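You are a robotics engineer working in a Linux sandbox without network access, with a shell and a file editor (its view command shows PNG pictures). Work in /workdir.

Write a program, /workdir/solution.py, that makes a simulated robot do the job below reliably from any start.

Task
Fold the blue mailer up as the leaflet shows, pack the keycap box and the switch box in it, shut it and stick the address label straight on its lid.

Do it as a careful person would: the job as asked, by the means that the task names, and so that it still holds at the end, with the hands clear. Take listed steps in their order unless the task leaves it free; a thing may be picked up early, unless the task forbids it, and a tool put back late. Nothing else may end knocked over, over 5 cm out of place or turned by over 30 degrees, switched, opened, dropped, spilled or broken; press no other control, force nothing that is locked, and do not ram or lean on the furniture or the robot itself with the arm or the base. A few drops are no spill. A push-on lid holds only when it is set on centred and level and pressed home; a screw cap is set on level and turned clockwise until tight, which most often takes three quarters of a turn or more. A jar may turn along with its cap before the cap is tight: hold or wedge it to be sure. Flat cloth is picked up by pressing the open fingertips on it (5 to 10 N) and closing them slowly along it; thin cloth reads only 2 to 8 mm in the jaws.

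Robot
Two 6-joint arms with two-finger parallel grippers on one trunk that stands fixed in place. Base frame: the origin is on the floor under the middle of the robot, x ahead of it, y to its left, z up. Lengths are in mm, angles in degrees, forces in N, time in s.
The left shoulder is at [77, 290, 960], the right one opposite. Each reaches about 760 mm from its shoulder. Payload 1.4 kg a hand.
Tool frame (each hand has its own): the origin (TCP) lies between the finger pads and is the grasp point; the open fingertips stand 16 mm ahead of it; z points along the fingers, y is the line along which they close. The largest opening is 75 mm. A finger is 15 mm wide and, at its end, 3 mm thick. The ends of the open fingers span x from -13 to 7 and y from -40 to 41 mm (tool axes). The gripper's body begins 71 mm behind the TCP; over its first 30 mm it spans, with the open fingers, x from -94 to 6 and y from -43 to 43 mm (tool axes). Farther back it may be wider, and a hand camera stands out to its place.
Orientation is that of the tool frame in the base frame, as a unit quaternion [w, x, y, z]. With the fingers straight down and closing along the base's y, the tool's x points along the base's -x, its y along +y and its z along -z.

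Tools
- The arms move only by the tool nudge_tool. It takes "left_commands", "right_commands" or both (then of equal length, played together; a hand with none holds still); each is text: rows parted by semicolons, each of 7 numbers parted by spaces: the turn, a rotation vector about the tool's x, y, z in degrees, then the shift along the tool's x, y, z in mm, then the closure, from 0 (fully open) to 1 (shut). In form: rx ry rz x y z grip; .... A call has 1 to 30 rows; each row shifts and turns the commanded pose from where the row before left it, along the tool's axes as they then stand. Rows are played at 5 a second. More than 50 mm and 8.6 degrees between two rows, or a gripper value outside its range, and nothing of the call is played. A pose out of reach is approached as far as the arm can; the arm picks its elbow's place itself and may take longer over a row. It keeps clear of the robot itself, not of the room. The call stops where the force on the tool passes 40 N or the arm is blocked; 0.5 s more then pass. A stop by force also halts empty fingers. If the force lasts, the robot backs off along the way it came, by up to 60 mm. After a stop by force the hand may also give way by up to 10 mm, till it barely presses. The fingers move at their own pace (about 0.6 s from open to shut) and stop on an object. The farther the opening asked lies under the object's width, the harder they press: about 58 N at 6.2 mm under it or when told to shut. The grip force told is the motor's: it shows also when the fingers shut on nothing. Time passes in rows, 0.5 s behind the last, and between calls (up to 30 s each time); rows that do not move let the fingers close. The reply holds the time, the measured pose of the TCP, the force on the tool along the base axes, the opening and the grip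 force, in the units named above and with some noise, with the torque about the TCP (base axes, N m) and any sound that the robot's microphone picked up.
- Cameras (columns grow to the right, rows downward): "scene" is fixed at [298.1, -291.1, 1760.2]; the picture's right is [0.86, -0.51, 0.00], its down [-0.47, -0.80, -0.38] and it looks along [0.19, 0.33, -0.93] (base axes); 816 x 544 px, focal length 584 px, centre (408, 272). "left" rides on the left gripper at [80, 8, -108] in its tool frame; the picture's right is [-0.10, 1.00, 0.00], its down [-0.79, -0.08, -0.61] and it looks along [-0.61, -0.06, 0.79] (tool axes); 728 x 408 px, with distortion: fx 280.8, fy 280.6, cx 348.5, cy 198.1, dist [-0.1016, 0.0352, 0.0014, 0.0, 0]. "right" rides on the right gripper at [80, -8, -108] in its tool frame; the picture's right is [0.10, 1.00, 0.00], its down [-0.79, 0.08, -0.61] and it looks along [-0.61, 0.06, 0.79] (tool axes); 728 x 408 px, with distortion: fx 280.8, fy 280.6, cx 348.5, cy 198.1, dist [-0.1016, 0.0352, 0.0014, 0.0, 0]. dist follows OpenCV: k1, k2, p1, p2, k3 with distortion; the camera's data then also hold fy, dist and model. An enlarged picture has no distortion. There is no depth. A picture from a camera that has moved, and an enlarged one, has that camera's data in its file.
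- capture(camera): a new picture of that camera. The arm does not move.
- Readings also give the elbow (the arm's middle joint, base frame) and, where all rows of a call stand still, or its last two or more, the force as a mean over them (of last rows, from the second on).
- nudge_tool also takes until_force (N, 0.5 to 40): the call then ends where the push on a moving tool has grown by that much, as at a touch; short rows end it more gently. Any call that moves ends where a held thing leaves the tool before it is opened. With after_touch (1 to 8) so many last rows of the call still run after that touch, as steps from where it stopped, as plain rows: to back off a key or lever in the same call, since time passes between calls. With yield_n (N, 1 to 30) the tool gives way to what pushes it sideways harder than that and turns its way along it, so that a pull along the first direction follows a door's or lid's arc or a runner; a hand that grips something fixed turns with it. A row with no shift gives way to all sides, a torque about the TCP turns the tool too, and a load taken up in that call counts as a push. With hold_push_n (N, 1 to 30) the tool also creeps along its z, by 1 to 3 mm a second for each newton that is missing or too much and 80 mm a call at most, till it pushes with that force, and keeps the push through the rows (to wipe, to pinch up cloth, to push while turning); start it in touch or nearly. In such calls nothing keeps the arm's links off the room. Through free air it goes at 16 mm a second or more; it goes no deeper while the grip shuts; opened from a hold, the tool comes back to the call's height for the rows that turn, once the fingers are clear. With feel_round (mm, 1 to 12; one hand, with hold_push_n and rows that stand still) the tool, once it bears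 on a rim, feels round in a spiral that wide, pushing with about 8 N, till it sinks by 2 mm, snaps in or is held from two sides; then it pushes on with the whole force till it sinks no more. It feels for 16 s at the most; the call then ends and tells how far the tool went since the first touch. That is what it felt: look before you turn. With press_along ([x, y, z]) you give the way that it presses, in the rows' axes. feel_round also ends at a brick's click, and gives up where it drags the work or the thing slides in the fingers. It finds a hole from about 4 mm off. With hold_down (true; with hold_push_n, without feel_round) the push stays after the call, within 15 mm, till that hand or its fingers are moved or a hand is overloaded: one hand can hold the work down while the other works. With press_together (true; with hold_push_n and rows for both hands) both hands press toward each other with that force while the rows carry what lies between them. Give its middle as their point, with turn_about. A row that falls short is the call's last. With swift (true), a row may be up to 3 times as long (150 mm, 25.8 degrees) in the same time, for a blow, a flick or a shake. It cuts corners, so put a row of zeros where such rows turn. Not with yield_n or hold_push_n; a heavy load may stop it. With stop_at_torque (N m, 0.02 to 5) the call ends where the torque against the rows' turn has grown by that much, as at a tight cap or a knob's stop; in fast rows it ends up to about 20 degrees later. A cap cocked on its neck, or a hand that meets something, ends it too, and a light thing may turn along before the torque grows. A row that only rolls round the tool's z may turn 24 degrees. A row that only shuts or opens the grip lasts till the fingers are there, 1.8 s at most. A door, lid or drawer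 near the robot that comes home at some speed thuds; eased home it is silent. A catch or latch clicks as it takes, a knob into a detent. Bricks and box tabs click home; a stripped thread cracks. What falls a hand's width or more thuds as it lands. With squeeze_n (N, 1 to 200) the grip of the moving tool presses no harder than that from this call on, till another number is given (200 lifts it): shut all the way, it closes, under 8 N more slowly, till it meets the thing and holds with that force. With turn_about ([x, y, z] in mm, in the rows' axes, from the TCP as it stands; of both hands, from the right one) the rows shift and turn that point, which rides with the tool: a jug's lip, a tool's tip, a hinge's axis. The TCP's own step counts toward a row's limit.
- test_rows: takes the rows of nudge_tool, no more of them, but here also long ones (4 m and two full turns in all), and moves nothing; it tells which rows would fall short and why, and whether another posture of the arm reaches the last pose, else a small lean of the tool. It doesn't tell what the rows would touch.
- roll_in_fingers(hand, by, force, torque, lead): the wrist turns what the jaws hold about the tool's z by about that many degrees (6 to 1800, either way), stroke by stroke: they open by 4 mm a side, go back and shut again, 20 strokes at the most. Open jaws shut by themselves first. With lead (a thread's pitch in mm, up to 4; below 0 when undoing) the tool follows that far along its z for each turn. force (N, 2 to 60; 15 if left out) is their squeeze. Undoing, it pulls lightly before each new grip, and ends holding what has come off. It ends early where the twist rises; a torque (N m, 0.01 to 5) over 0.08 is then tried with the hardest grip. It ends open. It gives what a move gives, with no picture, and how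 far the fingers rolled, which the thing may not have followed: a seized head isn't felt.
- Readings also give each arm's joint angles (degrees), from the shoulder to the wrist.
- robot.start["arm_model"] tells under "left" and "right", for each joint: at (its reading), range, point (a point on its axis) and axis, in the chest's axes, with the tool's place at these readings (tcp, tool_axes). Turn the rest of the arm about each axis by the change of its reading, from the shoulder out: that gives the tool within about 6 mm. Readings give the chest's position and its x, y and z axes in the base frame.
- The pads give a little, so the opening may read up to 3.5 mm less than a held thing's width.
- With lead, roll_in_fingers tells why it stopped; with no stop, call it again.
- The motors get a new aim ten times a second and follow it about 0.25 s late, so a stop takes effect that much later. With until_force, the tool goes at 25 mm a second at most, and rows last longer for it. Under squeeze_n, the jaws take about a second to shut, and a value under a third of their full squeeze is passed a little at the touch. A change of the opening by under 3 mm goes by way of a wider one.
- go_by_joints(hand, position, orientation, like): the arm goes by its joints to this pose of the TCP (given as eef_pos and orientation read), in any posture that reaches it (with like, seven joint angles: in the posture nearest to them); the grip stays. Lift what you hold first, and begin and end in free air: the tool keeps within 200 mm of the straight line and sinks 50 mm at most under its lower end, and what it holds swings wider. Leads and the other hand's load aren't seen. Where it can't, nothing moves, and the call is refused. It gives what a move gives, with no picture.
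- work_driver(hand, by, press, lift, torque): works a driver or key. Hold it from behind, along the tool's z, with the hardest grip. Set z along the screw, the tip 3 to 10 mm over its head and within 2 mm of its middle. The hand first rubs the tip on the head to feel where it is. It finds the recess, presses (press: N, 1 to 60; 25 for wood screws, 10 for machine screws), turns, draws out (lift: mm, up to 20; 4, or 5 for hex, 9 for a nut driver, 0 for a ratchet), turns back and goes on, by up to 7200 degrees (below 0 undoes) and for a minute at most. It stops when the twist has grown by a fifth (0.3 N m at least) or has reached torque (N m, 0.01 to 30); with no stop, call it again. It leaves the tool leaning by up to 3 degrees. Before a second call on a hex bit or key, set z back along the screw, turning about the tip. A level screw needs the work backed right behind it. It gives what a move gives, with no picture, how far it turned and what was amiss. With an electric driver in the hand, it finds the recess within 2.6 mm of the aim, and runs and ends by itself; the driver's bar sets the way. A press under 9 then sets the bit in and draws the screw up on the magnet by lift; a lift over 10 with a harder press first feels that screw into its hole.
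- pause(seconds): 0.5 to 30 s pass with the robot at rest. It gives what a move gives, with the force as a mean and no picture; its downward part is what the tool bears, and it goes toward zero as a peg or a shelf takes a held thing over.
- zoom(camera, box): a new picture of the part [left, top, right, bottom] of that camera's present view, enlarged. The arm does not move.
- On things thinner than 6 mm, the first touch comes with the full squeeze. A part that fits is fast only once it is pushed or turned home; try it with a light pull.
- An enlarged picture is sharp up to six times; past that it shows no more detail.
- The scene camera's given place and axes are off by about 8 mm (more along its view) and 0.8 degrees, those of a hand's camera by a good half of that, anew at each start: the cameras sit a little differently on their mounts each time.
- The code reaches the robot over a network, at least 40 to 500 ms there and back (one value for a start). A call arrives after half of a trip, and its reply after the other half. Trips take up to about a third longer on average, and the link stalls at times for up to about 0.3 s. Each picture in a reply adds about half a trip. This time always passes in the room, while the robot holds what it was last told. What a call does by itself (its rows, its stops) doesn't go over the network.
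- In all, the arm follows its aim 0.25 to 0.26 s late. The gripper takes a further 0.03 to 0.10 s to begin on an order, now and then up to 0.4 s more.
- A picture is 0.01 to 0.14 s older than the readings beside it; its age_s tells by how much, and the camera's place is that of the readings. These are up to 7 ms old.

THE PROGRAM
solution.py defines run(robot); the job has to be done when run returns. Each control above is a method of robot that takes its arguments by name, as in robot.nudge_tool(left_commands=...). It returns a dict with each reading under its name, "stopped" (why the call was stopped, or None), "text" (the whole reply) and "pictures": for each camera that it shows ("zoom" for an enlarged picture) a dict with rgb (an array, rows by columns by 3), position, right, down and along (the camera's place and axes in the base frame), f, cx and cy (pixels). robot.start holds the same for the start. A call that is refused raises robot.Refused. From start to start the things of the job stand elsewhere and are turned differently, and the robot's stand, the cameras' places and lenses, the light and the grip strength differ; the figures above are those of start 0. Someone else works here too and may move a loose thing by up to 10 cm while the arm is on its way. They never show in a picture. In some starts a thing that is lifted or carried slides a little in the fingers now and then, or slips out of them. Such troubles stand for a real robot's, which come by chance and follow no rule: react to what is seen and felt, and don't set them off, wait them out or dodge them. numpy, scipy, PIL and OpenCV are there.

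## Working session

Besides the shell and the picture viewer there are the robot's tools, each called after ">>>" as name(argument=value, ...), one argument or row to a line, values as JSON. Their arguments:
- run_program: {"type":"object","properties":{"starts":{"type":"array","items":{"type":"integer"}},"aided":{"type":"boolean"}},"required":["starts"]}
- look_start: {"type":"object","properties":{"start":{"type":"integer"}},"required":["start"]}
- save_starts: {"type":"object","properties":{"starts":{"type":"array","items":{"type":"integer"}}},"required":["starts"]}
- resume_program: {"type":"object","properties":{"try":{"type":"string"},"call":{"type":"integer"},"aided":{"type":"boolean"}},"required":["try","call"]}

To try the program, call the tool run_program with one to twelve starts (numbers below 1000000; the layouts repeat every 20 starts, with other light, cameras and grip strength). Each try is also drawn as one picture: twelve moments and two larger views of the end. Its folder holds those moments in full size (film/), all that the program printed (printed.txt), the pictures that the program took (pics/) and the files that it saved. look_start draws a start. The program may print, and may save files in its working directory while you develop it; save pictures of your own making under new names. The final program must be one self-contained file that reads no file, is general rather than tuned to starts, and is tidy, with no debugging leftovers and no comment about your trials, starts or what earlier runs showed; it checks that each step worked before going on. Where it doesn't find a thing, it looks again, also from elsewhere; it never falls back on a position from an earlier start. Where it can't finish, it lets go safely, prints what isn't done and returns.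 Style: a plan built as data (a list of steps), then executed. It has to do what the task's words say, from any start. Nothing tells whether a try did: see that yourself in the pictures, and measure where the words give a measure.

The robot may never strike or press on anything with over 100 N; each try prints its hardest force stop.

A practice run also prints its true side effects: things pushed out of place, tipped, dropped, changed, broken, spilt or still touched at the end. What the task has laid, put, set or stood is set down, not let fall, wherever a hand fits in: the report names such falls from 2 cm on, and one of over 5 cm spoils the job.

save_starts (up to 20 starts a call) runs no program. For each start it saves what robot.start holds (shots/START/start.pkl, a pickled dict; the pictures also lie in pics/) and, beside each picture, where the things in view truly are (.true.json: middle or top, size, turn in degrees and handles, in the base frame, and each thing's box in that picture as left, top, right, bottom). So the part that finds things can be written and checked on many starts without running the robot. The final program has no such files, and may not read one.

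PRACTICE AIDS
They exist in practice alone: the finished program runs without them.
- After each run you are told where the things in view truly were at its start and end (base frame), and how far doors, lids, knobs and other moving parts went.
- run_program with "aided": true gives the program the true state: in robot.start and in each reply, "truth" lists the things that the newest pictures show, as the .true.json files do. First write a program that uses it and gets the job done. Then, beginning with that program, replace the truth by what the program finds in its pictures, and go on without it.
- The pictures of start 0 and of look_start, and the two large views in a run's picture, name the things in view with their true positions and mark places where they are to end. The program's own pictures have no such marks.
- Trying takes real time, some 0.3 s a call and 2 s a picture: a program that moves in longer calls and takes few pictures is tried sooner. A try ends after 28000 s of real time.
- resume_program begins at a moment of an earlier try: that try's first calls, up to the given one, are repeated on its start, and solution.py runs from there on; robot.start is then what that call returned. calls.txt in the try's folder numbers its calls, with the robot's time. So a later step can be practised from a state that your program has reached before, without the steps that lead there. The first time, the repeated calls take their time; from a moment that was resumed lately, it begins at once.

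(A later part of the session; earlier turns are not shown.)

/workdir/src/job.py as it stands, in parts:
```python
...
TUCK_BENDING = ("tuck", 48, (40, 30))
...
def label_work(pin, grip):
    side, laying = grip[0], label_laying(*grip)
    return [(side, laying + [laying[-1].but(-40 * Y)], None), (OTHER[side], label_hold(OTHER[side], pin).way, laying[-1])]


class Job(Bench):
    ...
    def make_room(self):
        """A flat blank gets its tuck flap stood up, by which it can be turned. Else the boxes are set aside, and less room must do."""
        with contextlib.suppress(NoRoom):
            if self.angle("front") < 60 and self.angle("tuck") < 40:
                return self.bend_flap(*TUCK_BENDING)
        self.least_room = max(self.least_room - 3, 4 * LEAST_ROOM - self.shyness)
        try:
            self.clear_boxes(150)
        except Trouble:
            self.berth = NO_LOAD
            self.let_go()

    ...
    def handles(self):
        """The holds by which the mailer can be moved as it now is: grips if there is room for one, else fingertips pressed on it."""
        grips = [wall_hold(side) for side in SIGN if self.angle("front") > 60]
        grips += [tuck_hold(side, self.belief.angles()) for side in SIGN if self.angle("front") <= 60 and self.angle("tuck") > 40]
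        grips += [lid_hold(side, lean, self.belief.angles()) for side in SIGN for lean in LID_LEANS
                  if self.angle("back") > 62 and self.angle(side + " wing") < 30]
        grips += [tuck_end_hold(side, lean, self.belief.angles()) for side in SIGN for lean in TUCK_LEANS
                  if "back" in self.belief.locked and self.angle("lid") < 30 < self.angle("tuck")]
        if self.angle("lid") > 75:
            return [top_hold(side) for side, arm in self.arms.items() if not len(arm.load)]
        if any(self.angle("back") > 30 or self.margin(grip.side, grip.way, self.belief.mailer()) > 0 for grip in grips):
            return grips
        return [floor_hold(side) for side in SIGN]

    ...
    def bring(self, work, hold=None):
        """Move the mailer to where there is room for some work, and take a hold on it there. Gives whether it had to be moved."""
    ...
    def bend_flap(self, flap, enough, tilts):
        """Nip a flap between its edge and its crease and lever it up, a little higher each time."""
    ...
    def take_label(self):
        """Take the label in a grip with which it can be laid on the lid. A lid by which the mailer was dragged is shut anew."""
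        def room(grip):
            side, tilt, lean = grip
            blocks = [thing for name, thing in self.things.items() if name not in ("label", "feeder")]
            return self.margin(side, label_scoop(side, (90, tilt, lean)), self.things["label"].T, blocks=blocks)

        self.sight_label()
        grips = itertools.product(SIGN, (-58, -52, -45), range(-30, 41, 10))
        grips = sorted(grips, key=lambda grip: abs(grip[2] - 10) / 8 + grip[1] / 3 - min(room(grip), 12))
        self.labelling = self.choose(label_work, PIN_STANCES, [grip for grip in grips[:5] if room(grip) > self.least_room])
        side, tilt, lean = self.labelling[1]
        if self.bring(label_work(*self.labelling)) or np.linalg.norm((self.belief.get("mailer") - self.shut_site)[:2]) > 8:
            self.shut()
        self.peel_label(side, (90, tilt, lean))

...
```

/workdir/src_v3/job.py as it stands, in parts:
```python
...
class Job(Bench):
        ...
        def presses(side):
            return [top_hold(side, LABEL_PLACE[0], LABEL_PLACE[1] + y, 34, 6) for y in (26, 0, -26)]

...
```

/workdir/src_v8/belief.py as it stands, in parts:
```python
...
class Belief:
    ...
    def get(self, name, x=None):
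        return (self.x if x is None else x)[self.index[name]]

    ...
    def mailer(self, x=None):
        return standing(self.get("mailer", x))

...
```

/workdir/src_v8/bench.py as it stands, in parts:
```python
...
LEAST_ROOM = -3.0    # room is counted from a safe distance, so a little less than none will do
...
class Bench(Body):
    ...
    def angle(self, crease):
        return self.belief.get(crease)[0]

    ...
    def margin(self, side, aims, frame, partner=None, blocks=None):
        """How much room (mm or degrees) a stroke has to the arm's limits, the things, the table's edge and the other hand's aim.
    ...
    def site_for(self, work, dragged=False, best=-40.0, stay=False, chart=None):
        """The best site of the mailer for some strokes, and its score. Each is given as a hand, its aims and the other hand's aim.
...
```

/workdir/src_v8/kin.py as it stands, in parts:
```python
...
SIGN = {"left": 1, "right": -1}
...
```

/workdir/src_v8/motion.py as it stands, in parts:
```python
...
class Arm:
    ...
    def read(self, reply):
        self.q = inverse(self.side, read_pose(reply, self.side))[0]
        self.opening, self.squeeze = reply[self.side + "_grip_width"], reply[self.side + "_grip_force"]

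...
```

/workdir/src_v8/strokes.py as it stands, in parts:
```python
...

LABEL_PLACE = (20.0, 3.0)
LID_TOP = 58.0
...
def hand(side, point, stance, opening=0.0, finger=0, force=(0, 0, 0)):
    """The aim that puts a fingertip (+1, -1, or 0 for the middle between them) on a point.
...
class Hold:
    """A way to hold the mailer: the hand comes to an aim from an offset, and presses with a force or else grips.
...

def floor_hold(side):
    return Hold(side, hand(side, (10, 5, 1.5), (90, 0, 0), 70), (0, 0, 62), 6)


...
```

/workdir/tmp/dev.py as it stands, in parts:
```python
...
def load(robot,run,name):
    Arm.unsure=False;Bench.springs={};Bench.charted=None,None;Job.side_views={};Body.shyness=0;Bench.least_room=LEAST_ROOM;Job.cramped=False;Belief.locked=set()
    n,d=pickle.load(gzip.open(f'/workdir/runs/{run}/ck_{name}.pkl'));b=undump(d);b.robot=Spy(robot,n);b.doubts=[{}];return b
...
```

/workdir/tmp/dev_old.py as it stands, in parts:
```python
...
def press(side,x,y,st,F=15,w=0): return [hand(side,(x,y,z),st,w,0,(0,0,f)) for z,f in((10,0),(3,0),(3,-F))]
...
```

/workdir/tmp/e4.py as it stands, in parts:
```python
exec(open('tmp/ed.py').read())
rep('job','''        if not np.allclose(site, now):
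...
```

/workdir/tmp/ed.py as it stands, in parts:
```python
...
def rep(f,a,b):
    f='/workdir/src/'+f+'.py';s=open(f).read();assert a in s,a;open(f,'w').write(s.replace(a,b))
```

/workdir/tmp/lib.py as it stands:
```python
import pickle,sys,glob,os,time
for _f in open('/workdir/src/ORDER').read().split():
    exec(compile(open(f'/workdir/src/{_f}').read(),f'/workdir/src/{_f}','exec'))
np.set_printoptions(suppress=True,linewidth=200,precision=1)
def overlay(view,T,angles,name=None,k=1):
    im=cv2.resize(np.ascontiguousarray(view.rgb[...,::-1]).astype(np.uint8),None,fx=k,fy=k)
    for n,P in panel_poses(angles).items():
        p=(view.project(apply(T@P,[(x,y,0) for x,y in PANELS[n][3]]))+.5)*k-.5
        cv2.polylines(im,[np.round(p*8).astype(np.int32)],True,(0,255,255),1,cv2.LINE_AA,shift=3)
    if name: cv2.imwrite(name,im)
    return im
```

```bash
cd /workdir && cat src/model.py src/belief.py; ls runs/134_start95 runs/134_start95/film; ls runs/134_start95/pics | tail -20
```

```text
# ---------------------------------------------------------------- the mailer's cut
# Mailer frame: origin in the middle of the floor panel, x to the right, y to the back, z up.

CARD = 2.9


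def both_halves(right_half):
    return right_half + [(-x, y) for x, y in right_half[::-1]]


def make_panels():
    """name: (parent, hinge point, hinge axis, outline), all as in the flat blank."""
    notch = [(10.5 * np.sin(a), -107.1 + 10.5 * np.cos(a)) for a in np.radians([12, 38, 64, 90])]
    corner = [(43.2 + 21 * np.cos(a), 233.7 + 21 * np.sin(a)) for a in np.radians([0, 22.5, 45, 67.5, 90])]
    panels = {
        "floor": (None, None, None, both_halves([(80.25, -50.5), (80.25, 50.5)])),
        "front": ("floor", (0, -50.5, 0), (-1, 0, 0), both_halves(notch + [(76.85, -107.1), (76.85, -50.5)])),
        "back": ("floor", (0, 50.5, 0), (1, 0, 0), both_halves([(76.85, 50.5), (76.85, 107.3)])),
        "lid": ("back", (0, 107.3, 0), (1, 0, 0), both_halves([(69.3, 107.3), (69.3, 204.7)])),
        "tuck": ("lid", (0, 204.7, 0), (1, 0, 0), both_halves([(64.2, 204.7)] + corner)),
    }
    ear = [(76.85, 53.4), (118.6, 53.4), (122.6, 57.5), (122.6, 88.6), (97.5, 103.2), (76.85, 104.4)]
    sided = {
        "front ear": ("front", 76.85, [(x, -y) for x, y in ear[::-1]]),
        "back ear": ("back", 76.85, ear),
        "wing": ("lid", 69.1, [(69.1, 109.5), (76.8, 110.6), (82.4, 113.1), (91.5, 119.2), (100, 127.5),
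                               (110.3, 140.5), (116, 150.4), (116, 180.9), (69.1, 197.8)]),
        "outer": ("floor", 80.25, [(80.25, -50.5), (85, -51.9), (137.3, -51.9), (137.3, 51.9), (85, 51.9), (80.25, 50.5)]),
        "top": ("outer", 137.3, [(137.3, -47.7), (144.05, -47.7), (144.05, 47.7), (137.3, 47.7)]),
        "inner": ("top", 144.05, [(144.05, -47.7), (197.9, -44.5), (197.9, -10.3), (200.9, -7.7),
                                  (200.9, 7.7), (197.9, 10.3), (197.9, 44.5), (144.05, 47.7)]),
    }
    for side, s in (("left", -1), ("right", 1)):
        for name, (parent, x, outline) in sided.items():
            parent = f"{side} {parent}" if parent in sided else parent
            panels[f"{side} {name}"] = (parent, (s * x, 0, 0), (0, -s, 0), [(s * u, v) for u, v in outline[::s]])
    return panels


PANELS = make_panels()
CREASES = [name for name in PANELS if name != "floor"]


def panel_poses(angles):
    """For each panel, the pose that takes its flat points to their folded place."""
    poses = {}
    for name, (parent, point, axis, _) in PANELS.items():
        poses[name] = poses[parent] @ hinge(point, axis, angles.get(name, 0.0)) if parent else np.eye(4)
    return poses


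def draw_blank():
    """A map of the flat blank in cells of half a millimetre; each holds its panel's number."""
    cells = np.full((1200, 1200), 255, np.uint8)
    for number, panel in enumerate(PANELS.values()):
        cv2.fillPoly(cells, [np.round(np.array(panel[3]) * 2 + 600).astype(np.int32)], number)
    return cells


BLANK = draw_blank()


def panel_at(points):
    cells = np.clip(points[..., :2] * 2 + 600.5, 0, 1199).astype(int)
    return BLANK[cells[..., 1], cells[..., 0]]


def edge_samples(outline, step=5.0):
    """Pairs of points on both faces along an anticlockwise outline, the edge's direction, and whether it is a cut."""
    points, tangents = [], []
    for a, b in zip(np.array(outline), np.roll(outline, -1, axis=0)):
        count = max(1, round(np.linalg.norm(b - a) / step))
        for s in (np.arange(count) + 0.5) / count:
            for z in (-CARD / 2, CARD / 2):
                points.append([*(a + s * (b - a)), z])
                tangents.append([*unit(b - a), 0])
    return np.array(points), np.array(tangents), panel_at(points + np.cross(tangents, (0, 0, 1))) == 255


EDGES = {name: edge_samples(panel[3]) for name, panel in PANELS.items()}


def card_points(angles):
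    """Points spread along all edges of the mailer."""
    return np.concatenate([apply(P, EDGES[name][0][::6]) for name, P in panel_poses(angles).items()])


# ---------------------------------------------------------------- what is known of the robot and the mailer

LINK_MASSES = (1.2, 0.9, 0.45, 0.4, 0.6)


def gravity_torque(side, q):
    T, at, along = forward(side, q)
    places = np.array([(at[1] + at[2]) / 2, (at[2] + at[3]) / 2, (at[3] + at[4]) / 2, at[4], apply(T, (-44, 0, -90))])
    moments = cross(places - at[:, None], np.outer(LINK_MASSES, -9.81e-3 * Z)) @ along[..., None]
    return np.triu(moments[..., 0], -1).sum(1)


USUAL_TORQUE = gravity_torque("left", (30, 30, 90, 50, 90, 0))


class Belief:
    """A Kalman filter over the errors of the arms and cameras, the mailer's place and its creases' angles."""

    def __init__(self):
        blocks = {"scene": ([0] * 6, [9, 9, 12, 0.8, 0.8, 0.8]), "mailer": ([0] * 3, [30, 30, 6])}
        blocks.update({name: ([0], [0.05]) for name in CREASES})
        for side in SIGN:
            blocks[side + " offset"] = ([0] * 6, [1.5, 1.5, 1.5, 2, 2, 2])
            blocks[side + " sag"] = ([0, 0.05, 0.25, 0.2, 0, 0], [0.01, 0.1, 0.2, 0.5, 0.5, 0.01])
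            blocks[side + " base"] = ([0] * 6, [7, 7, 5, 0.6, 0.6, 0.1])
            blocks[side + " mount"] = ([0] * 6, [3, 3, 4.5, 0.35, 0.35, 0.35])
        ends = np.cumsum([len(mean) for mean, _ in blocks.values()])
        self.index = {name: np.arange(end - len(blocks[name][0]), end) for name, end in zip(blocks, ends)}
        self.x = np.concatenate([mean for mean, _ in blocks.values()]).astype(float)
        self.P = np.diag(np.concatenate([spread for _, spread in blocks.values()]) ** 2)
        self.locked, self.fit = set(), None

    def get(self, name, x=None):
        return (self.x if x is None else x)[self.index[name]]

    def expect(self, name, mean, spread):
        """Forget what was known of a block and put this guess in its place."""
        i = self.index[name]
        self.x[i] = mean
        self.P[i, :] = self.P[:, i] = 0
        self.P[i, i] = np.square(spread)

    def supposing(self, angles):
        """A copy in which some creases have about these angles."""
        other = copy.deepcopy(self)
        for crease, angle in angles.items():
            other.expect(crease, angle, 7)
        return other

    def lock(self, crease, angle):
        self.expect(crease, angle, 0.05)
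        self.locked.add(crease)

    def loosen(self, name, spread):
        if name not in self.locked:
            self.P[self.index[name], self.index[name]] += np.square(spread)

    def spread(self, name):
        return np.sqrt(self.P[self.index[name], self.index[name]])

    def mailer(self, x=None):
        return standing(self.get("mailer", x))

    def angles(self, x=None):
        return {name: self.get(name, x)[0] for name in CREASES}

    def base(self, side, x=None):
        foot = pose(p=FOOT[side])
        return foot @ twist(self.get(side + " base", x)) @ inv(foot)

    def bend(self, side, torque, x=None):
        return self.get(side + " offset", x) + self.get(side + " sag", x) * torque

    def tool(self, side, q, x=None, torque=None):
        """The true tool pose at the joint readings q."""
        torque = gravity_torque(side, q) if torque is None else torque
        return self.base(side, x) @ forward(side, q + self.bend(side, torque, x))[0]

    def joints(self, side, T):
        """The joint readings at which the tool truly is at T."""
        q = inverse(side, inv(self.base(side)) @ T)[0]
        return q - self.bend(side, gravity_torque(side, q))

    def camera(self, view):
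        """A function from the state to the true pose of the camera that took a picture."""
        name, q = view.name, view.q
        if name == "scene":
            return lambda x=None: view.told @ twist(self.get("scene", x))
        mount, torque = inv(forward(name, q)[0]) @ view.told, gravity_torque(name, q)
        return lambda x=None: self.tool(name, q, x, torque) @ mount @ twist(self.get(name + " mount", x))

    def jacobian(self, measure):
        here = measure(self.x)
        return np.stack([(measure(self.x + 0.01 * e) - here) / 0.01 for e in np.eye(len(self.x))], 1)

    def observe(self, miss, noise):
        """Take in that miss(state) is zero but for noise; False if that is too unlikely."""
        H, off = self.jacobian(miss), miss(self.x)
        sureness = np.linalg.inv(H @ self.P @ H.T + np.eye(len(H)) * noise ** 2)
        if off @ sureness @ off > 16:
            return False
        gain = self.P @ H.T @ sureness
        self.x, self.P = self.x - gain @ off, self.P - gain @ H @ self.P
        return True

    def see_mailer(self, view):
        """Fit the mailer to a picture. The fit is taken in, and True is given, if enough of its edges were found."""
        camera = self.camera(view)
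        T = inv(camera()) @ self.mailer()
        loose = [crease for crease in CREASES if self.spread(crease) > 0.3]
        creases = np.array([self.index[crease][0] for crease in loose], int)

        def measure(x):
            D = inv(T) @ inv(camera(x)) @ self.mailer(x)
            return np.r_[D[:3, 3], rotvec(D[:3, :3]), (x - self.x)[creases]]

        H = self.jacobian(measure)
        play = [0.2] * 3 + [0.1] * 3 if view.name == "scene" else [0.8] * 3 + [0.2] * 3
        S = H @ self.P @ H.T + np.diag(np.square(play + [0.02] * len(loose)))
        L, angles = np.linalg.cholesky(S), self.angles()

        def model(u):
            y = L @ u
            return T @ twist(y), {**angles, **dict(zip(loose, self.x[creases] + y[6:]))}

        doubt = 2.5 * np.sqrt(np.diag(S)).max() * view.focal[0] / np.linalg.norm(T[:3, 3])
        reaches = [reach for reach in (60, 36, 22, 14) if reach < 1.5 * doubt] + [8, 5, 3]
        fits = [fit_outline(view, model, np.zeros(len(S)), reaches)]
        if fits[0][2].score < 0.8 * fits[0][2].found:
            shifts = H[:, self.index["mailer"]] @ [(9, -9, 0, 0), (0, 0, 9, -9), (0, 0, 0, 0)]
            fits += [fit_outline(view, model, start, reaches) for start in np.linalg.solve(L, shifts).T]
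        u, cov, self.fit = max(fits, key=lambda fit: fit[2].score - fit[0] @ fit[0] / 2)
        if not self.fit.good:
            return False
        gain = self.P @ H.T @ np.linalg.inv(S)
        self.x = self.x + gain @ L @ u
        self.P = self.P - gain @ (S - L @ cov @ L.T) @ gain.T
        self.P = (self.P + self.P.T) / 2
        return True
runs/134_start95:
calls.txt
ck_10.key
ck_10.pkl
ck_11.key
ck_11.pkl
ck_12.key
ck_12.pkl
ck_13.key
ck_13.pkl
ck_14.key
ck_14.pkl
ck_15.key
ck_15.pkl
ck_16.key
ck_16.pkl
ck_17.key
ck_17.pkl
ck_18.key
ck_18.pkl
ck_19.key
ck_19.pkl
ck_20.key
ck_20.pkl
ck_21.key
ck_21.pkl
ck_22.key
ck_22.pkl
ck_23.key
ck_23.pkl
ck_3.key
ck_3.pkl
ck_4.key
ck_4.pkl
ck_5.key
ck_5.pkl
ck_6.key
ck_6.pkl
ck_7.key
ck_7.pkl
ck_8.key
ck_8.pkl
ck_9.key
ck_9.pkl
film
film.png
log.txt
looks.pkl
pics
printed.txt
solution.py

runs/134_start95/film:
00_0s.png
01_38s.png
02_122s.png
03_201s.png
04_331s.png
05_423s.png
06_566s.png
07_667s.png
08_920s.png
09_1006s.png
10_1181s.png
11_1276s.png
736_left.json
736_left.png
742_left.json
742_left.png
744_left.json
744_left.png
756_zoom.json
756_zoom.png
757_zoom.json
757_zoom.png
759_left.json
759_left.png
763_left.json
763_left.png
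767_left.json
767_left.png
773_zoom.json
773_zoom.png
774_zoom.json
774_zoom.png
```

```bash
cd /workdir && python3 -c "
import cv2, numpy as np
d='runs/134_start95/pics/'
ims=[cv2.imread(d+n) for n in ('742_left.png','767_left.png','774_zoom.png','759_left.png')]
ims=[cv2.resize(i,(728,int(728*i.shape[0]/i.shape[1]))) for i in ims]
h=max(i.shape[0] for i in ims)
ims=[cv2.copyMakeBorder(i,0,h-i.shape[0],0,0,cv2.BORDER_CONSTANT) for i in ims]
cv2.imwrite('tmp/a.png',np.vstack([np.hstack(ims[:2]),np.hstack(ims[2:])]))
"; grep -c . runs/134_start95/calls.txt; sed -n '666,684p' runs/134_start95/calls.txt | cut -c1-220; for s in runs/134_start*; do echo $s; awk '/## 19/,/## 20/' $s/log.txt | grep -c site; done | paste - -; tail -5 runs/134_start95/log.txt | cut -c1-1500
```

```text
726
666 1180.9 s nudge_tool
667 1181.0 s capture
668 1184.9 s nudge_tool
669 1185.0 s capture
670 1187.0 s nudge_tool
671 1190.2 s nudge_tool
672 1190.3 s zoom
673 1192.1 s nudge_tool
674 1194.2 s nudge_tool
675 1197.1 s nudge_tool
676 1197.2 s capture
677 1199.7 s nudge_tool
678 1201.1 s nudge_tool
679 1206.7 s pause
680 1208.2 s nudge_tool
681 1210.7 s nudge_tool
682 1210.8 s zoom
683 1218.5 s nudge_tool
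684 1218.6 s capture
runs/134_start53	1
runs/134_start63	1
runs/134_start64	1
runs/134_start76	0
runs/134_start78	1
runs/134_start81	0
runs/134_start82	0
runs/134_start85	0
runs/134_start88	1
runs/134_start89	1
runs/134_start92	1
runs/134_start95	1
  717 l 121-14 432,49,-117 err 3,-0,1 front=84/89 back=90/84 lid=91/98 tuck=88/80 LT=83/87 RW=95/91 RT=83/88 RI=96/91
## 22 see the label lie straight call 719 t 1269.1 cpu 173
  723 s 138-45 432,49,-117 err 3,-0,1 front=85/89 LT=83/87
## 23 DONE call 726 t 1275.7 cpu 174
     label  {'centre': [417.0, 26.0, 797.0], 'yaw': -118.0, 'tilt': 3} rel 26,0,56 0.0 {'front': 89}
```

View /workdir/tmp/a.png

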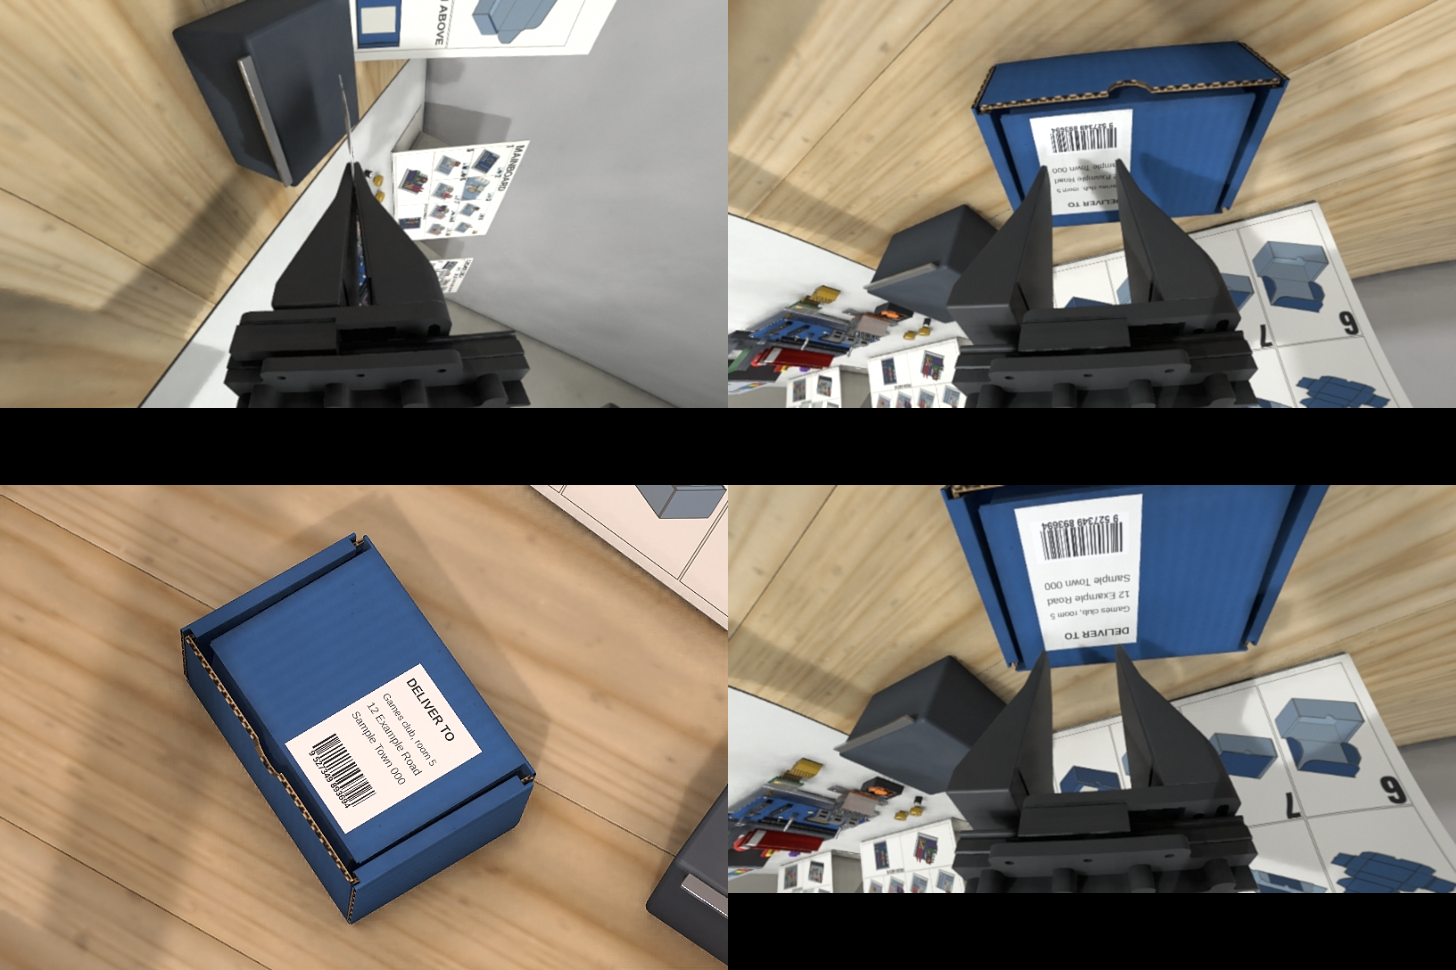

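```bash
cd /workdir && B=134 W=200 ./show 3 82 | head -60; cat dry | head -20; sed -n 1,200p tmp/dry.py | head -150
```

```text
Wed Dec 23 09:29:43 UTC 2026
=== runs/134_start82
## 3 find the boxes and the label call 34 t 42.7 cpu 3
## 4 bend the front wall's edge up call 35 t 42.7 cpu 4
TROUBLE 4 NoRoom() ['bend_flap:tilt, x, side = self.choose(work, tilts,', "ch2:def ch2(b,*a,**k): r=ch(b,*a,**k);say(' ", 'choose:raise NoRoom']
  39 s 215-0 237,103,-79 err -2,0,0 
   chose (40,25,'left')
  42 l 99-0 237,103,-79 err -2,0,0 
     left pinch 45 aim -25,220,-1 is -22,228,-1 lag [ 0.2  3.5  1.9 -0.9 -3.4  0.3] w 59.4 F 3,-1,10
     left pinch 46 aim -25,220,-1 is -22,228,-1 lag [ 0.1  3.5  1.8 -0.6 -3.5  0.3] w 55.7 F 4,-1,12
     left pinch 47 aim -25,212,21 is -28,196,1 lag [ 0.3  2.4  2.1  5.3 -3.3  1.3] w 0.0 F 4,1,8
  49 l 103-0 234,106,-78 err -2,1,1 
     left pinch 52 aim -25,220,-1 is -22,225,-1 lag [ 0.1  3.3  2.1 -1.1 -2.3  0.3] w 61.7 F 7,-2,13
     left pinch 53 aim -25,220,-1 is -22,226,-1 lag [ 0.1  3.4  1.9 -0.9 -2.3  0.3] w 60.4 F 6,-1,12
     left pinch 54 aim -25,212,21 is -27,197,2 lag [ 0.4  2.7  2.2  5.1 -3.1  1.4] w 0.3 F 4,0,9
  56 l 101-0 234,109,-78 err -2,1,0 
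     left pinch 59 aim -25,220,-1 is -22,230,-1 lag [ 0.3  3.5  2.1 -0.8 -3.4  0.1] w 58.8 F 4,-1,12
     left pinch 60 aim -25,220,-1 is -22,231,-1 lag [ 0.3  3.6  1.8 -0.4 -3.5  0.1] w 50.7 F 5,0,11
     left pinch 61 aim -25,212,21 is -30,195,1 lag [ 0.3  2.6  2.   4.9 -3.6  1.3] w 0.0 F 4,-0,8
  63 l 97-0 225,112,-78 err -2,1,0 
     left pinch 66 aim -25,220,-1 is -23,226,-1 lag [ 0.1  3.3  1.8 -0.9 -2.7 -0.1] w 62.4 F 3,1,11
     left pinch 67 aim -25,220,-1 is -23,226,-1 lag [ 0.1  3.4  1.8 -1.  -2.6 -0. ] w 58.5 F 1,1,12
     left pinch 68 aim -25,212,21 is -27,196,1 lag [ 0.2  2.6  1.9  5.3 -3.5  1.4] w 0.0 F 3,-1,8
  70 l 98-0 220,115,-78 err -2,2,0 tuck=4/4
     left pinch 73 aim -25,220,-0 is -24,223,-1 lag [ 0.2  3.1  2.  -1.5 -2.3  0. ] w 62.7 F 6,-2,12
     left pinch 74 aim -25,220,-0 is -24,223,-1 lag [ 0.2  3.2  1.9 -1.3 -2.4  0. ] w 61.1 F 5,-1,12
     left pinch 75 aim -25,212,21 is -30,195,1 lag [ 0.3  2.6  2.2  4.2 -3.5  1.6] w 0.1 F 3,0,8
  77 l 98-0 211,116,-78 err -1,1,0 tuck=0/5
     left pinch 80 aim -25,220,-2 is -22,230,-1 lag [ 0.2  3.3  2.1 -1.4 -3.7 -0.2] w 58.9 F 2,1,11
     left pinch 81 aim -25,220,-2 is -22,232,-1 lag [ 0.2  3.2  2.2 -1.1 -3.9 -0.2] w 46.7 F -3,2,11
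     left pinch 82 aim -25,212,21 is -24,210,16 lag [ 0.6  3.6  2.8  6.  -5.5  2.5] w 46.3 F 4,1,14
  84 l 80-0 202,115,-78 err -1,2,0 tuck=24/20
     left pinch 87 aim -25,212,21 is -24,211,15 lag [ 0.7  3.1  2.8  6.2 -5.8  2.5] w 45.4 F 5,1,13
  89 l 92-0 194,114,-78 err -2,2,0 tuck=31/28
     left pinch 92 aim -25,212,21 is -24,210,15 lag [ 0.6  3.2  2.6  6.  -5.9  2.2] w 41.5 F 4,1,13
  94 l 91-0 186,112,-77 err -2,2,1 tuck=36/34
   chose (40,25,'left')
TROUBLE 4 Trouble("the left hand can't get there") ['recover:self.make_room()', 'make_room:return self.bend_flap(*TUCK_BENDING)', 'bend_flap:self.bring(work(tilt, x, side))']
  99 s 195-0 187,109,-78 err -1,-1,0 tuck=31
TROUBLE 4 NoRoom() ['bend_flap:tilt, x, side = self.choose(work, tilts,', "ch2:def ch2(b,*a,**k): r=ch(b,*a,**k);say(' ", 'choose:raise NoRoom']
  104 s 195-0 187,109,-78 err -1,-1,0 
   chose (40,25,'left')
TROUBLE 4 Trouble("the left hand can't get there") ['recover:self.make_room()', 'make_room:return self.bend_flap(*TUCK_BENDING)', 'bend_flap:self.bring(work(tilt, x, side))']
  109 s 195-0 187,109,-78 err -1,-1,0 
TROUBLE 4 NoRoom() ['bend_flap:tilt, x, side = self.choose(work, tilts,', "ch2:def ch2(b,*a,**k): r=ch(b,*a,**k);say(' ", 'choose:raise NoRoom']
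  114 s 195-0 187,109,-78 err -1,-1,0 
   chose (40,25,'left')
TROUBLE 4 Trouble("the left hand can't get there") ['recover:self.make_room()', 'make_room:return self.bend_flap(*TUCK_BENDING)', 'bend_flap:self.bring(work(tilt, x, side))']
  119 s 195-0 187,109,-78 err -1,-1,0 
TROUBLE 4 NoRoom() ['bend_flap:tilt, x, side = self.choose(work, tilts,', "ch2:def ch2(b,*a,**k): r=ch(b,*a,**k);say(' ", 'choose:raise NoRoom']
  124 s 195-0 187,109,-78 err -1,-1,0 
   chose (40,25,'left')
TROUBLE 4 Trouble("the left hand can't get there") ['recover:self.make_room()', 'make_room:return self.bend_flap(*TUCK_BENDING)', 'bend_flap:self.bring(work(tilt, x, side))']
  126 peek failed 187,109,-78 err -1,-1,0 
#!/bin/bash
cd /workdir; for s in "$@"; do echo $s; done | OMP_NUM_THREADS=1 OPENBLAS_NUM_THREADS=1 xargs -P 2 -I{} sh -c 'python3 tmp/dry.py {} > tmp/dry_{}.txt 2>&1'; for s in "$@"; do cat tmp/dry_$s.txt; done | cut -c1-${W:-220}
# offline run of the plan with perfect motion and no vision
exec(open('/workdir/tmp/lib.py').read());import json,traceback
class Fake:
    Refused=Exception
    def __init__(s,n): s.start=pickle.load(open(f'/workdir/shots/{n}/start.pkl','rb'))
log=[];rowsum=[0]
def play(self,s,w,**k):
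    rowsum[0]+=len(w)*.2+1
    m=np.min([[inverse(s,forward(s,q)[0])[1]]+[clearance(arm_balls(s,q,a.opening),*z) for z in((TRUNK,),([t for n,t in self.things.items() if n not in SKIP],),([],self.balls(OTHER[s])))] for a,q in w[::-2]],0)
    if m[3]<-5:
        o=self.balls(OTHER[s]);G=np.array([cdist((b:=arm_balls(s,q,a.opening))[:,:3],o[:,:3])-b[:,3:]-o[:,3] for a,q in w]);k,u,v=np.unravel_index(G.argmin(),G.shape);log.append(f'!row{k}/{len(w)},{u-G.shape[1]},{v-G.shape[2]},gaps{G.min((1,2)).round().astype(int).tolist()},start{(cdist((b:=self.balls(s))[:,:3],o[:,:3])-b[:,3:]-o[:,3]).min():.0f}')
    a=self.arms[s];a.aim,a.wanted=w[-1];a.q=a.wanted;a.opening=a.aim.opening if a.aim.opening>0 or a.opening>50 or not(self.exits[s] or len(a.load)) else a.opening
    if (m<(2,8,0,4)).any(): log.append(f'!{s[0]}{sys._getframe(3).f_lineno}{m.round().astype(int).tolist()}')
def pinch(self,s,aims,f):
    _p(self,s,aims,f);fr=sys._getframe(1)
    if fr.f_code.co_name=='grasp': fr=fr.f_back
    self.clicks+=fr.f_code.co_name=='press_home'
    w={'pick_box':lambda:fr.f_locals['size'][0],'press_home':lambda:9-f/100}.get(fr.f_code.co_name,lambda:2)();self.arms[s].opening=w;return w
def reset(self,s,T): a=self.arms[s];a.q=a.wanted=inverse(s,T)[0];a.aim=Aim(T,75);a.unsure=False
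def best(self,*a):
    t=time.time();r=_b(self,*a);return r
def sf(self,work,*a,**k):
    r=_sf(self,work,*a,**k)
    if sys._getframe(1).f_code.co_name=='rate' or not r or k: return r
    log.append(f'{r[0].round().astype(int).tolist()}:{r[1]:.0f}'.replace(' ',''))
    if r.room<6:
        fr=standing(r.place);o=[]
        for wi,(s,aims,p) in enumerate(work):
            for i,a in enumerate(aims):
                q,rm=inverse(s,fr@a.T);b=arm_balls(s,q,a.opening)
                g={f'j{np.minimum(q-JOINT_RANGE[:,0],JOINT_RANGE[:,1]-q).argmin()+1 if rm==range_room(q) else "far"}':rm-3,'trunk':clearance(arm_balls(s,q+yielding(s,q,fr[:3,:3]@a.force),a.opening),TRUNK)-19,**{n[:4]:clearance(b,[t])-5 for n,t in self.things.items()}}
                m=self.margin(s,[a],fr,p)
                if m<min(g.values())-.5: g['arm']=m
                o+=[(v,f'{wi}.{i}{n}') for n,v in g.items()]
        o+=[(t.distance(apply(fr,card_points(self.belief.angles()))).min(),'card-'+n[:4]) for n,t in self.things.items()]+[(self.things['clutter'].support(apply(fr,rectangle(60,50))).min(),'edge')]
        log[-1]+=':'+','.join(n for v,n in sorted(o)[:4] if v<r.room+7)
    return r
_sf=Bench.site_for;Bench.site_for=sf
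def ch(self,work,*c,**k): r=_ch(self,work,*c,**k);log.append('<'+''.join(x[0] if isinstance(x,str) else str(list(o).index(x)) for x,o in zip(r,c))+'>:99');return r
_ch=Job.choose;Job.choose=ch
_p,_b=Bench.pinch,Bench.best_site
Body.play=play;Bench.pinch=pinch;Body.reset=reset;Bench.best_site=best
Body.see_fingertips=lambda *a,**k:True
def look(self,name,scans=None,outcomes=None):
    for c,v in(('front',16),('tuck',50)):
        if c in (scans or {}) and self.angle(c)<v: self.belief.expect(c,v,1)
    if outcomes is LID_OUTCOMES: self.belief.expect('lid',90,1);self.belief.expect('tuck',88,1)
    return True
Bench.look=look
_ph=Job.press_home
Job.press_home=lambda s,side:_ph(s,side) or True
Body.settle=Body.wait=Body.picture=Body.camera=Job.spot=Job.survey=Job.sight_box=Job.sight_label=lambda *a,**k:None
find_box=find_label=lambda v,c,g,*a,**k:(g,1)
Bench.search_near=lambda *a:True
_dr=Bench.drag
def dr(s,side,ss):
    if sys._getframe(1).f_code.co_name=='slide_box': log.append(f'slide{side[0]}{(ss[-1]-ss[0])[:2]}:0')
    else:
        g=s.freedom(np.concatenate([np.linspace(a,b,4) for a,b in zip(ss,ss[1:])]))
        if g.min()<min(g[0],g[-1],2)-1: log.append(f'!via{len(ss)}:{g.min():.0f}')
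    _dr(s,side,ss)
Bench.drag=dr
_sa=Job.set_aside;_lg=Bench.let_go
def sa(s,name):
    s._old=s.things[name];s._name=name;_sa(s,name)
def lg(s):
    fr=sys._getframe(1)
    if fr.f_code.co_name=='set_aside': sh=fr.f_locals['shift'];_lg(s);s._old.T[:3,3]+=sh;s.things[s._name]=s._old;log.append(f'aside{sh[:2]}->{s._old.T[:2,3].round()}:0')
    else: _lg(s)
Job.set_aside=sa;Bench.let_go=lg
def find_label(v,c,g,*a,**k): return g,float(sys._getframe(1).f_locals['self'].arms[sys._getframe(1).f_locals['side']].aim.opening>5)
def find_box(v,c,g,*a,**k): return g,1
range_label=lambda v,c,l:l
Job.label_on_lid=lambda s:np.array([20,0,0])
def lidd(self,side):
    aims = [hand(side, (70, -40, 85), (azimuth, 0, lean), JAWS) for lean in (40, 28) for azimuth in (90, 70)]
    aim = max(aims, key=lambda aim: min(self.margin(side, [aim], self.belief.mailer()), 8));self.reach(side,[aim]);return True
Job.lid_is_down=lidd
def start(self):
    T={t['name']:t for f in glob.glob(f'/workdir/shots/{N}/pics/*.true.json') for t in json.load(open(f))['things']}
    for s in SIGN: self.reset(s,self.parking[s]);self.belief.expect(s+' sag',[0]*6,.1)
    if os.path.exists(f'/workdir/tmp/lay/{N}.pkl'):
        d=pickle.load(open(f'/workdir/tmp/lay/{N}.pkl','rb'));self.belief.expect('mailer',d.pop('site'),1)
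        for n,v in d.items(): c=Clutter if n=='clutter' else Block;o=c.__new__(c);o.__dict__.update(v);self.things[n]=o
        for n in BOXES:
            if os.environ.get('NOBOX') and self.things[n].distance(self.card()).min()<float(os.environ['NOBOX']): del self.things[n]
        if 'switch box' not in self.things: self.things['switch box']=box_block('switch box',standing((*T['switch box']['centre'][:2],T['switch box']['yaw']),17))
        return
    P=lambda n,h:standing((*T[n]['centre'][:2],T[n]['yaw']),h)
    self.belief.expect('mailer',site_of(P('blue mailer',0)),1);known=[apply(self.belief.mailer(),EDGES[n][0]) for n in PANELS]
    for n in BOXES:
        if n in T: self.things[n]=box_block(n,P(n,17))
    if 'address label' in T: l=P('address label',75);self.things.update(feeder=feeder_block(l),label=Block(l,(*LABEL,10)))
    c=self.things['clutter']=Block(pose(p=(1300,0,0)),(1000,3000,3000));c.support=lambda p:p[...,0]-200
PLAN[0]=("start",start,())
for N in map(int,sys.argv[1:]):
    j=Job(Fake(N));t0=time.time();rowsum[0]=0;out=[]
    for name,f,args in PLAN[:int(os.environ.get("TO",99))]:
        log.clear();SKIP=(args[0],) if f is Job.pack else tuple(BOXES) if f is Job.find_things else ('label','feeder') if 'label' in name else ()
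        try:
            j.shyness=0;j.least_room=float(os.environ.get('LR',LEAST_ROOM))
            for k in range(7):
                try: j.berth=NO_LOAD;f(j,*args);break
                except NoRoom:
                    if k==6: raise
                    log.append('NOROOM:0');j.cramped=True;j.berth=NO_LOAD;j.recover()
        except (Trouble,KeyError) as e: log.append(f'TROUBLE {e} @{[x.lineno for x in traceback.extract_tb(e.__traceback__) if "job" in x.filename]}');j.exits={s:[] for s in SIGN};[reset(j,s,j.parking[s]) for s in SIGN]
        if os.environ.get('V') or any(l[0] in'!T' or int(l.split(':')[1])<6 for l in log): out.append(f'  {name.replace("the ","")}: '+' '.join(dict.fromkeys(log)).replace(':99',''))
    print(N,'cpu',round(time.time()-t0),'robot s',round(rowsum[0]),*out,sep='\n' if 0 else ' ' if not out else '\n'.replace('\n',' ') ) if not out else print(N,'cpu',round(time.time()-t0),'robot s',round(rowsum[0]),'\n'+'\n'.join(out))
```

```bash
cd /workdir && cat > tmp/e1.py <<'EOF'
exec(open('tmp/ed.py').read())
rep('strokes','''def floor_hold(side):
    return Hold(side, hand(side, (10, 5, 1.5), (90, 0, 0), 70), (0, 0, 62), 6)''','''def blank_hold(side, y):
    return Hold(side, hand(side, (10, y, 1.5), (90, 0, 0), 70), (0, 0, 62), 6)''')
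rep('job','return [floor_hold(side) for side in SIGN]','''presses = [blank_hold(side, y) for y in (5, 60, 130) for side in SIGN]
        if max(self.margin(press.side, press.way, self.belief.mailer()) for press in presses[:2]) > 6:
            return presses[:2]
        return presses''')
rep('job','''        with contextlib.suppress(NoRoom):
            if self.angle("front") < 60 and self.angle("tuck") < 40:
                return self.bend_flap(*TUCK_BENDING)
        self.least_room = max(self.least_room - 3, 4 * LEAST_ROOM - self.shyness)
''','''        self.least_room = max(self.least_room - 3, 4 * LEAST_ROOM - self.shyness)
        with contextlib.suppress(NoRoom):
            if self.angle("front") < 60 and self.angle("tuck") < 40:
                return self.bend_flap(*TUCK_BENDING)
''')
rep('job','"""A flat blank gets its tuck flap stood up, by which it can be turned. Else the boxes are set aside, and less room must do."""','"""Less room must do. A flat blank gets its tuck flap stood up, by which it can be turned; else the boxes are set aside."""')
rep('strokes','LABEL_PLACE = (20.0, 3.0)','LABEL_PLACE = (20.0, 4.5)')
rep('job','''        side, tilt, lean = self.labelling[1]
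        if self.bring(label_work(*self.labelling)) or np.linalg.norm((self.belief.get("mailer") - self.shut_site)[:2]) > 8:
''','''        (side, tilt, lean), work = self.labelling[1], label_work(*self.labelling)
        dragged = self.site_for(work, stay=True).room < 7 and self.bring(work)
        if dragged or np.linalg.norm((self.belief.get("mailer") - self.shut_site)[:2]) > 8:
''')
EOF
python3 tmp/e1.py; ls tmp/lay shots | tr '\n' ' '; python3 - <<'EOF'
import os
os.chdir('/workdir')
import pickle,shutil
d=pickle.load(open('tmp/lay/2.pkl','rb')); print(d['site'])
EOF
grep -h "label  {" runs/134_start*/log.txt runs/133_start*/log.txt | sed 's/.*rel/rel/' | cut -c1-40 | tr '\n' ';'; cat src/kin.py | head -30; grep -n "#" src/{kin,vision,find,room,motion}.py | cut -c1-170
```

```text
shots: 0 1 10 11 12 13 14 15 16 17 18 19 2 3 4 5 6 7 8 9  tmp/lay: 0.pkl 0.png 1.pkl 1.png 10.pkl 10.png 11.pkl 11.png 12.pkl 12.png 13.pkl 13.png 14.pkl 14.png 15.pkl 15.png 16.pkl 16.png 17.pkl 17.png 18.pkl 18.png 19.pkl 19.png 2.pkl 2.png 3.pkl 3.png 4.pkl 4.png 5.pkl 5.png 6.pkl 6.png 7.pkl 7.png 8.pkl 8.png 9.pkl 9.png [234.25367754  99.18739876 -79.0475997 ]
rel 20,1,57 -1.0 {'lid': 92, 'front': 90;rel 22,1,57 0.0 {'front': 87};rel 21,1,57 1.0 {'lid': 92, 'tuck': 87, ;rel 21,-1,57 -1.0 {'lid': 91, 'tuck': 88;rel 25,-2,57 0.0 {'lid': 91, 'front': 89;rel 22,-5,57 -1.0 {};rel 19,-5,57 0.0 {'lid': 91, 'tuck': 88,;rel 21,-3,57 -1.0 {'front': 89};rel 16,-0,57 0.0 {'lid': 92, 'front': 89;rel 27,-6,57 0.0 {'lid': 91, 'tuck': 88,;rel 26,0,56 0.0 {'front': 89};rel 17,7,57 -1.0 {'lid': 91, 'tuck': 88,;rel 20,5,57 0.0 {'front': 89};rel 13,2,57 0.0 {'lid': 91, 'tuck': 88, ;rel 18,4,57 -1.0 {'lid': 92, 'front': 89;rel 24,-4,57 0.0 {'front': 87};rel 16,4,57 0.0 {'front': 89};rel 18,0,56 0.0 {'lid':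 100, 'tuck': 79,;rel 17,-1,57 0.0 {'front': 89};rel 20,-2,57 -2.0 {};rel 13,2,57 0.0 {'front': 86};import collections
import contextlib
import copy
import itertools
import re

import numpy as np
import cv2
from scipy import ndimage
from scipy.spatial.distance import cdist
from scipy.spatial.transform import Rotation

# ---------------------------------------------------------------- poses

def sin(degrees):
    return np.sin(np.radians(degrees))


def cos(degrees):
    return np.cos(np.radians(degrees))


def unit(v):
    v = np.asarray(v, float)
    return v / max(np.linalg.norm(v), 1e-9)


def rot(rotvec_deg):
    return cv2.Rodrigues(np.radians(np.asarray(rotvec_deg, float)))[0]

src/kin.py:13:# ---------------------------------------------------------------- poses
src/kin.py:70:# ---------------------------------------------------------------- arm kinematics
src/vision.py:3:# ---------------------------------------------------------------- pictures
src/vision.py:5:WOOD = np.array([140.0, 120.0, 90.0])    # pictures are balanced so that the table has this colour
src/find.py:3:# ---------------------------------------------------------------- finding things
src/room.py:3:# ---------------------------------------------------------------- keeping clear
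src/room.py:111:BULKY = (HAND[:, 4] == 0).sum() + 10    # so many of an arm's last balls are not in its fingers
src/motion.py:3:# ---------------------------------------------------------------- moving the arms
src/motion.py:5:STIFFNESS = np.radians([80, 80, 80, 10, 10, 10])    # N m per degree of lag
src/motion.py:88:        self.shyness = 0.0    # the further room that the arms keep after one has met something
```

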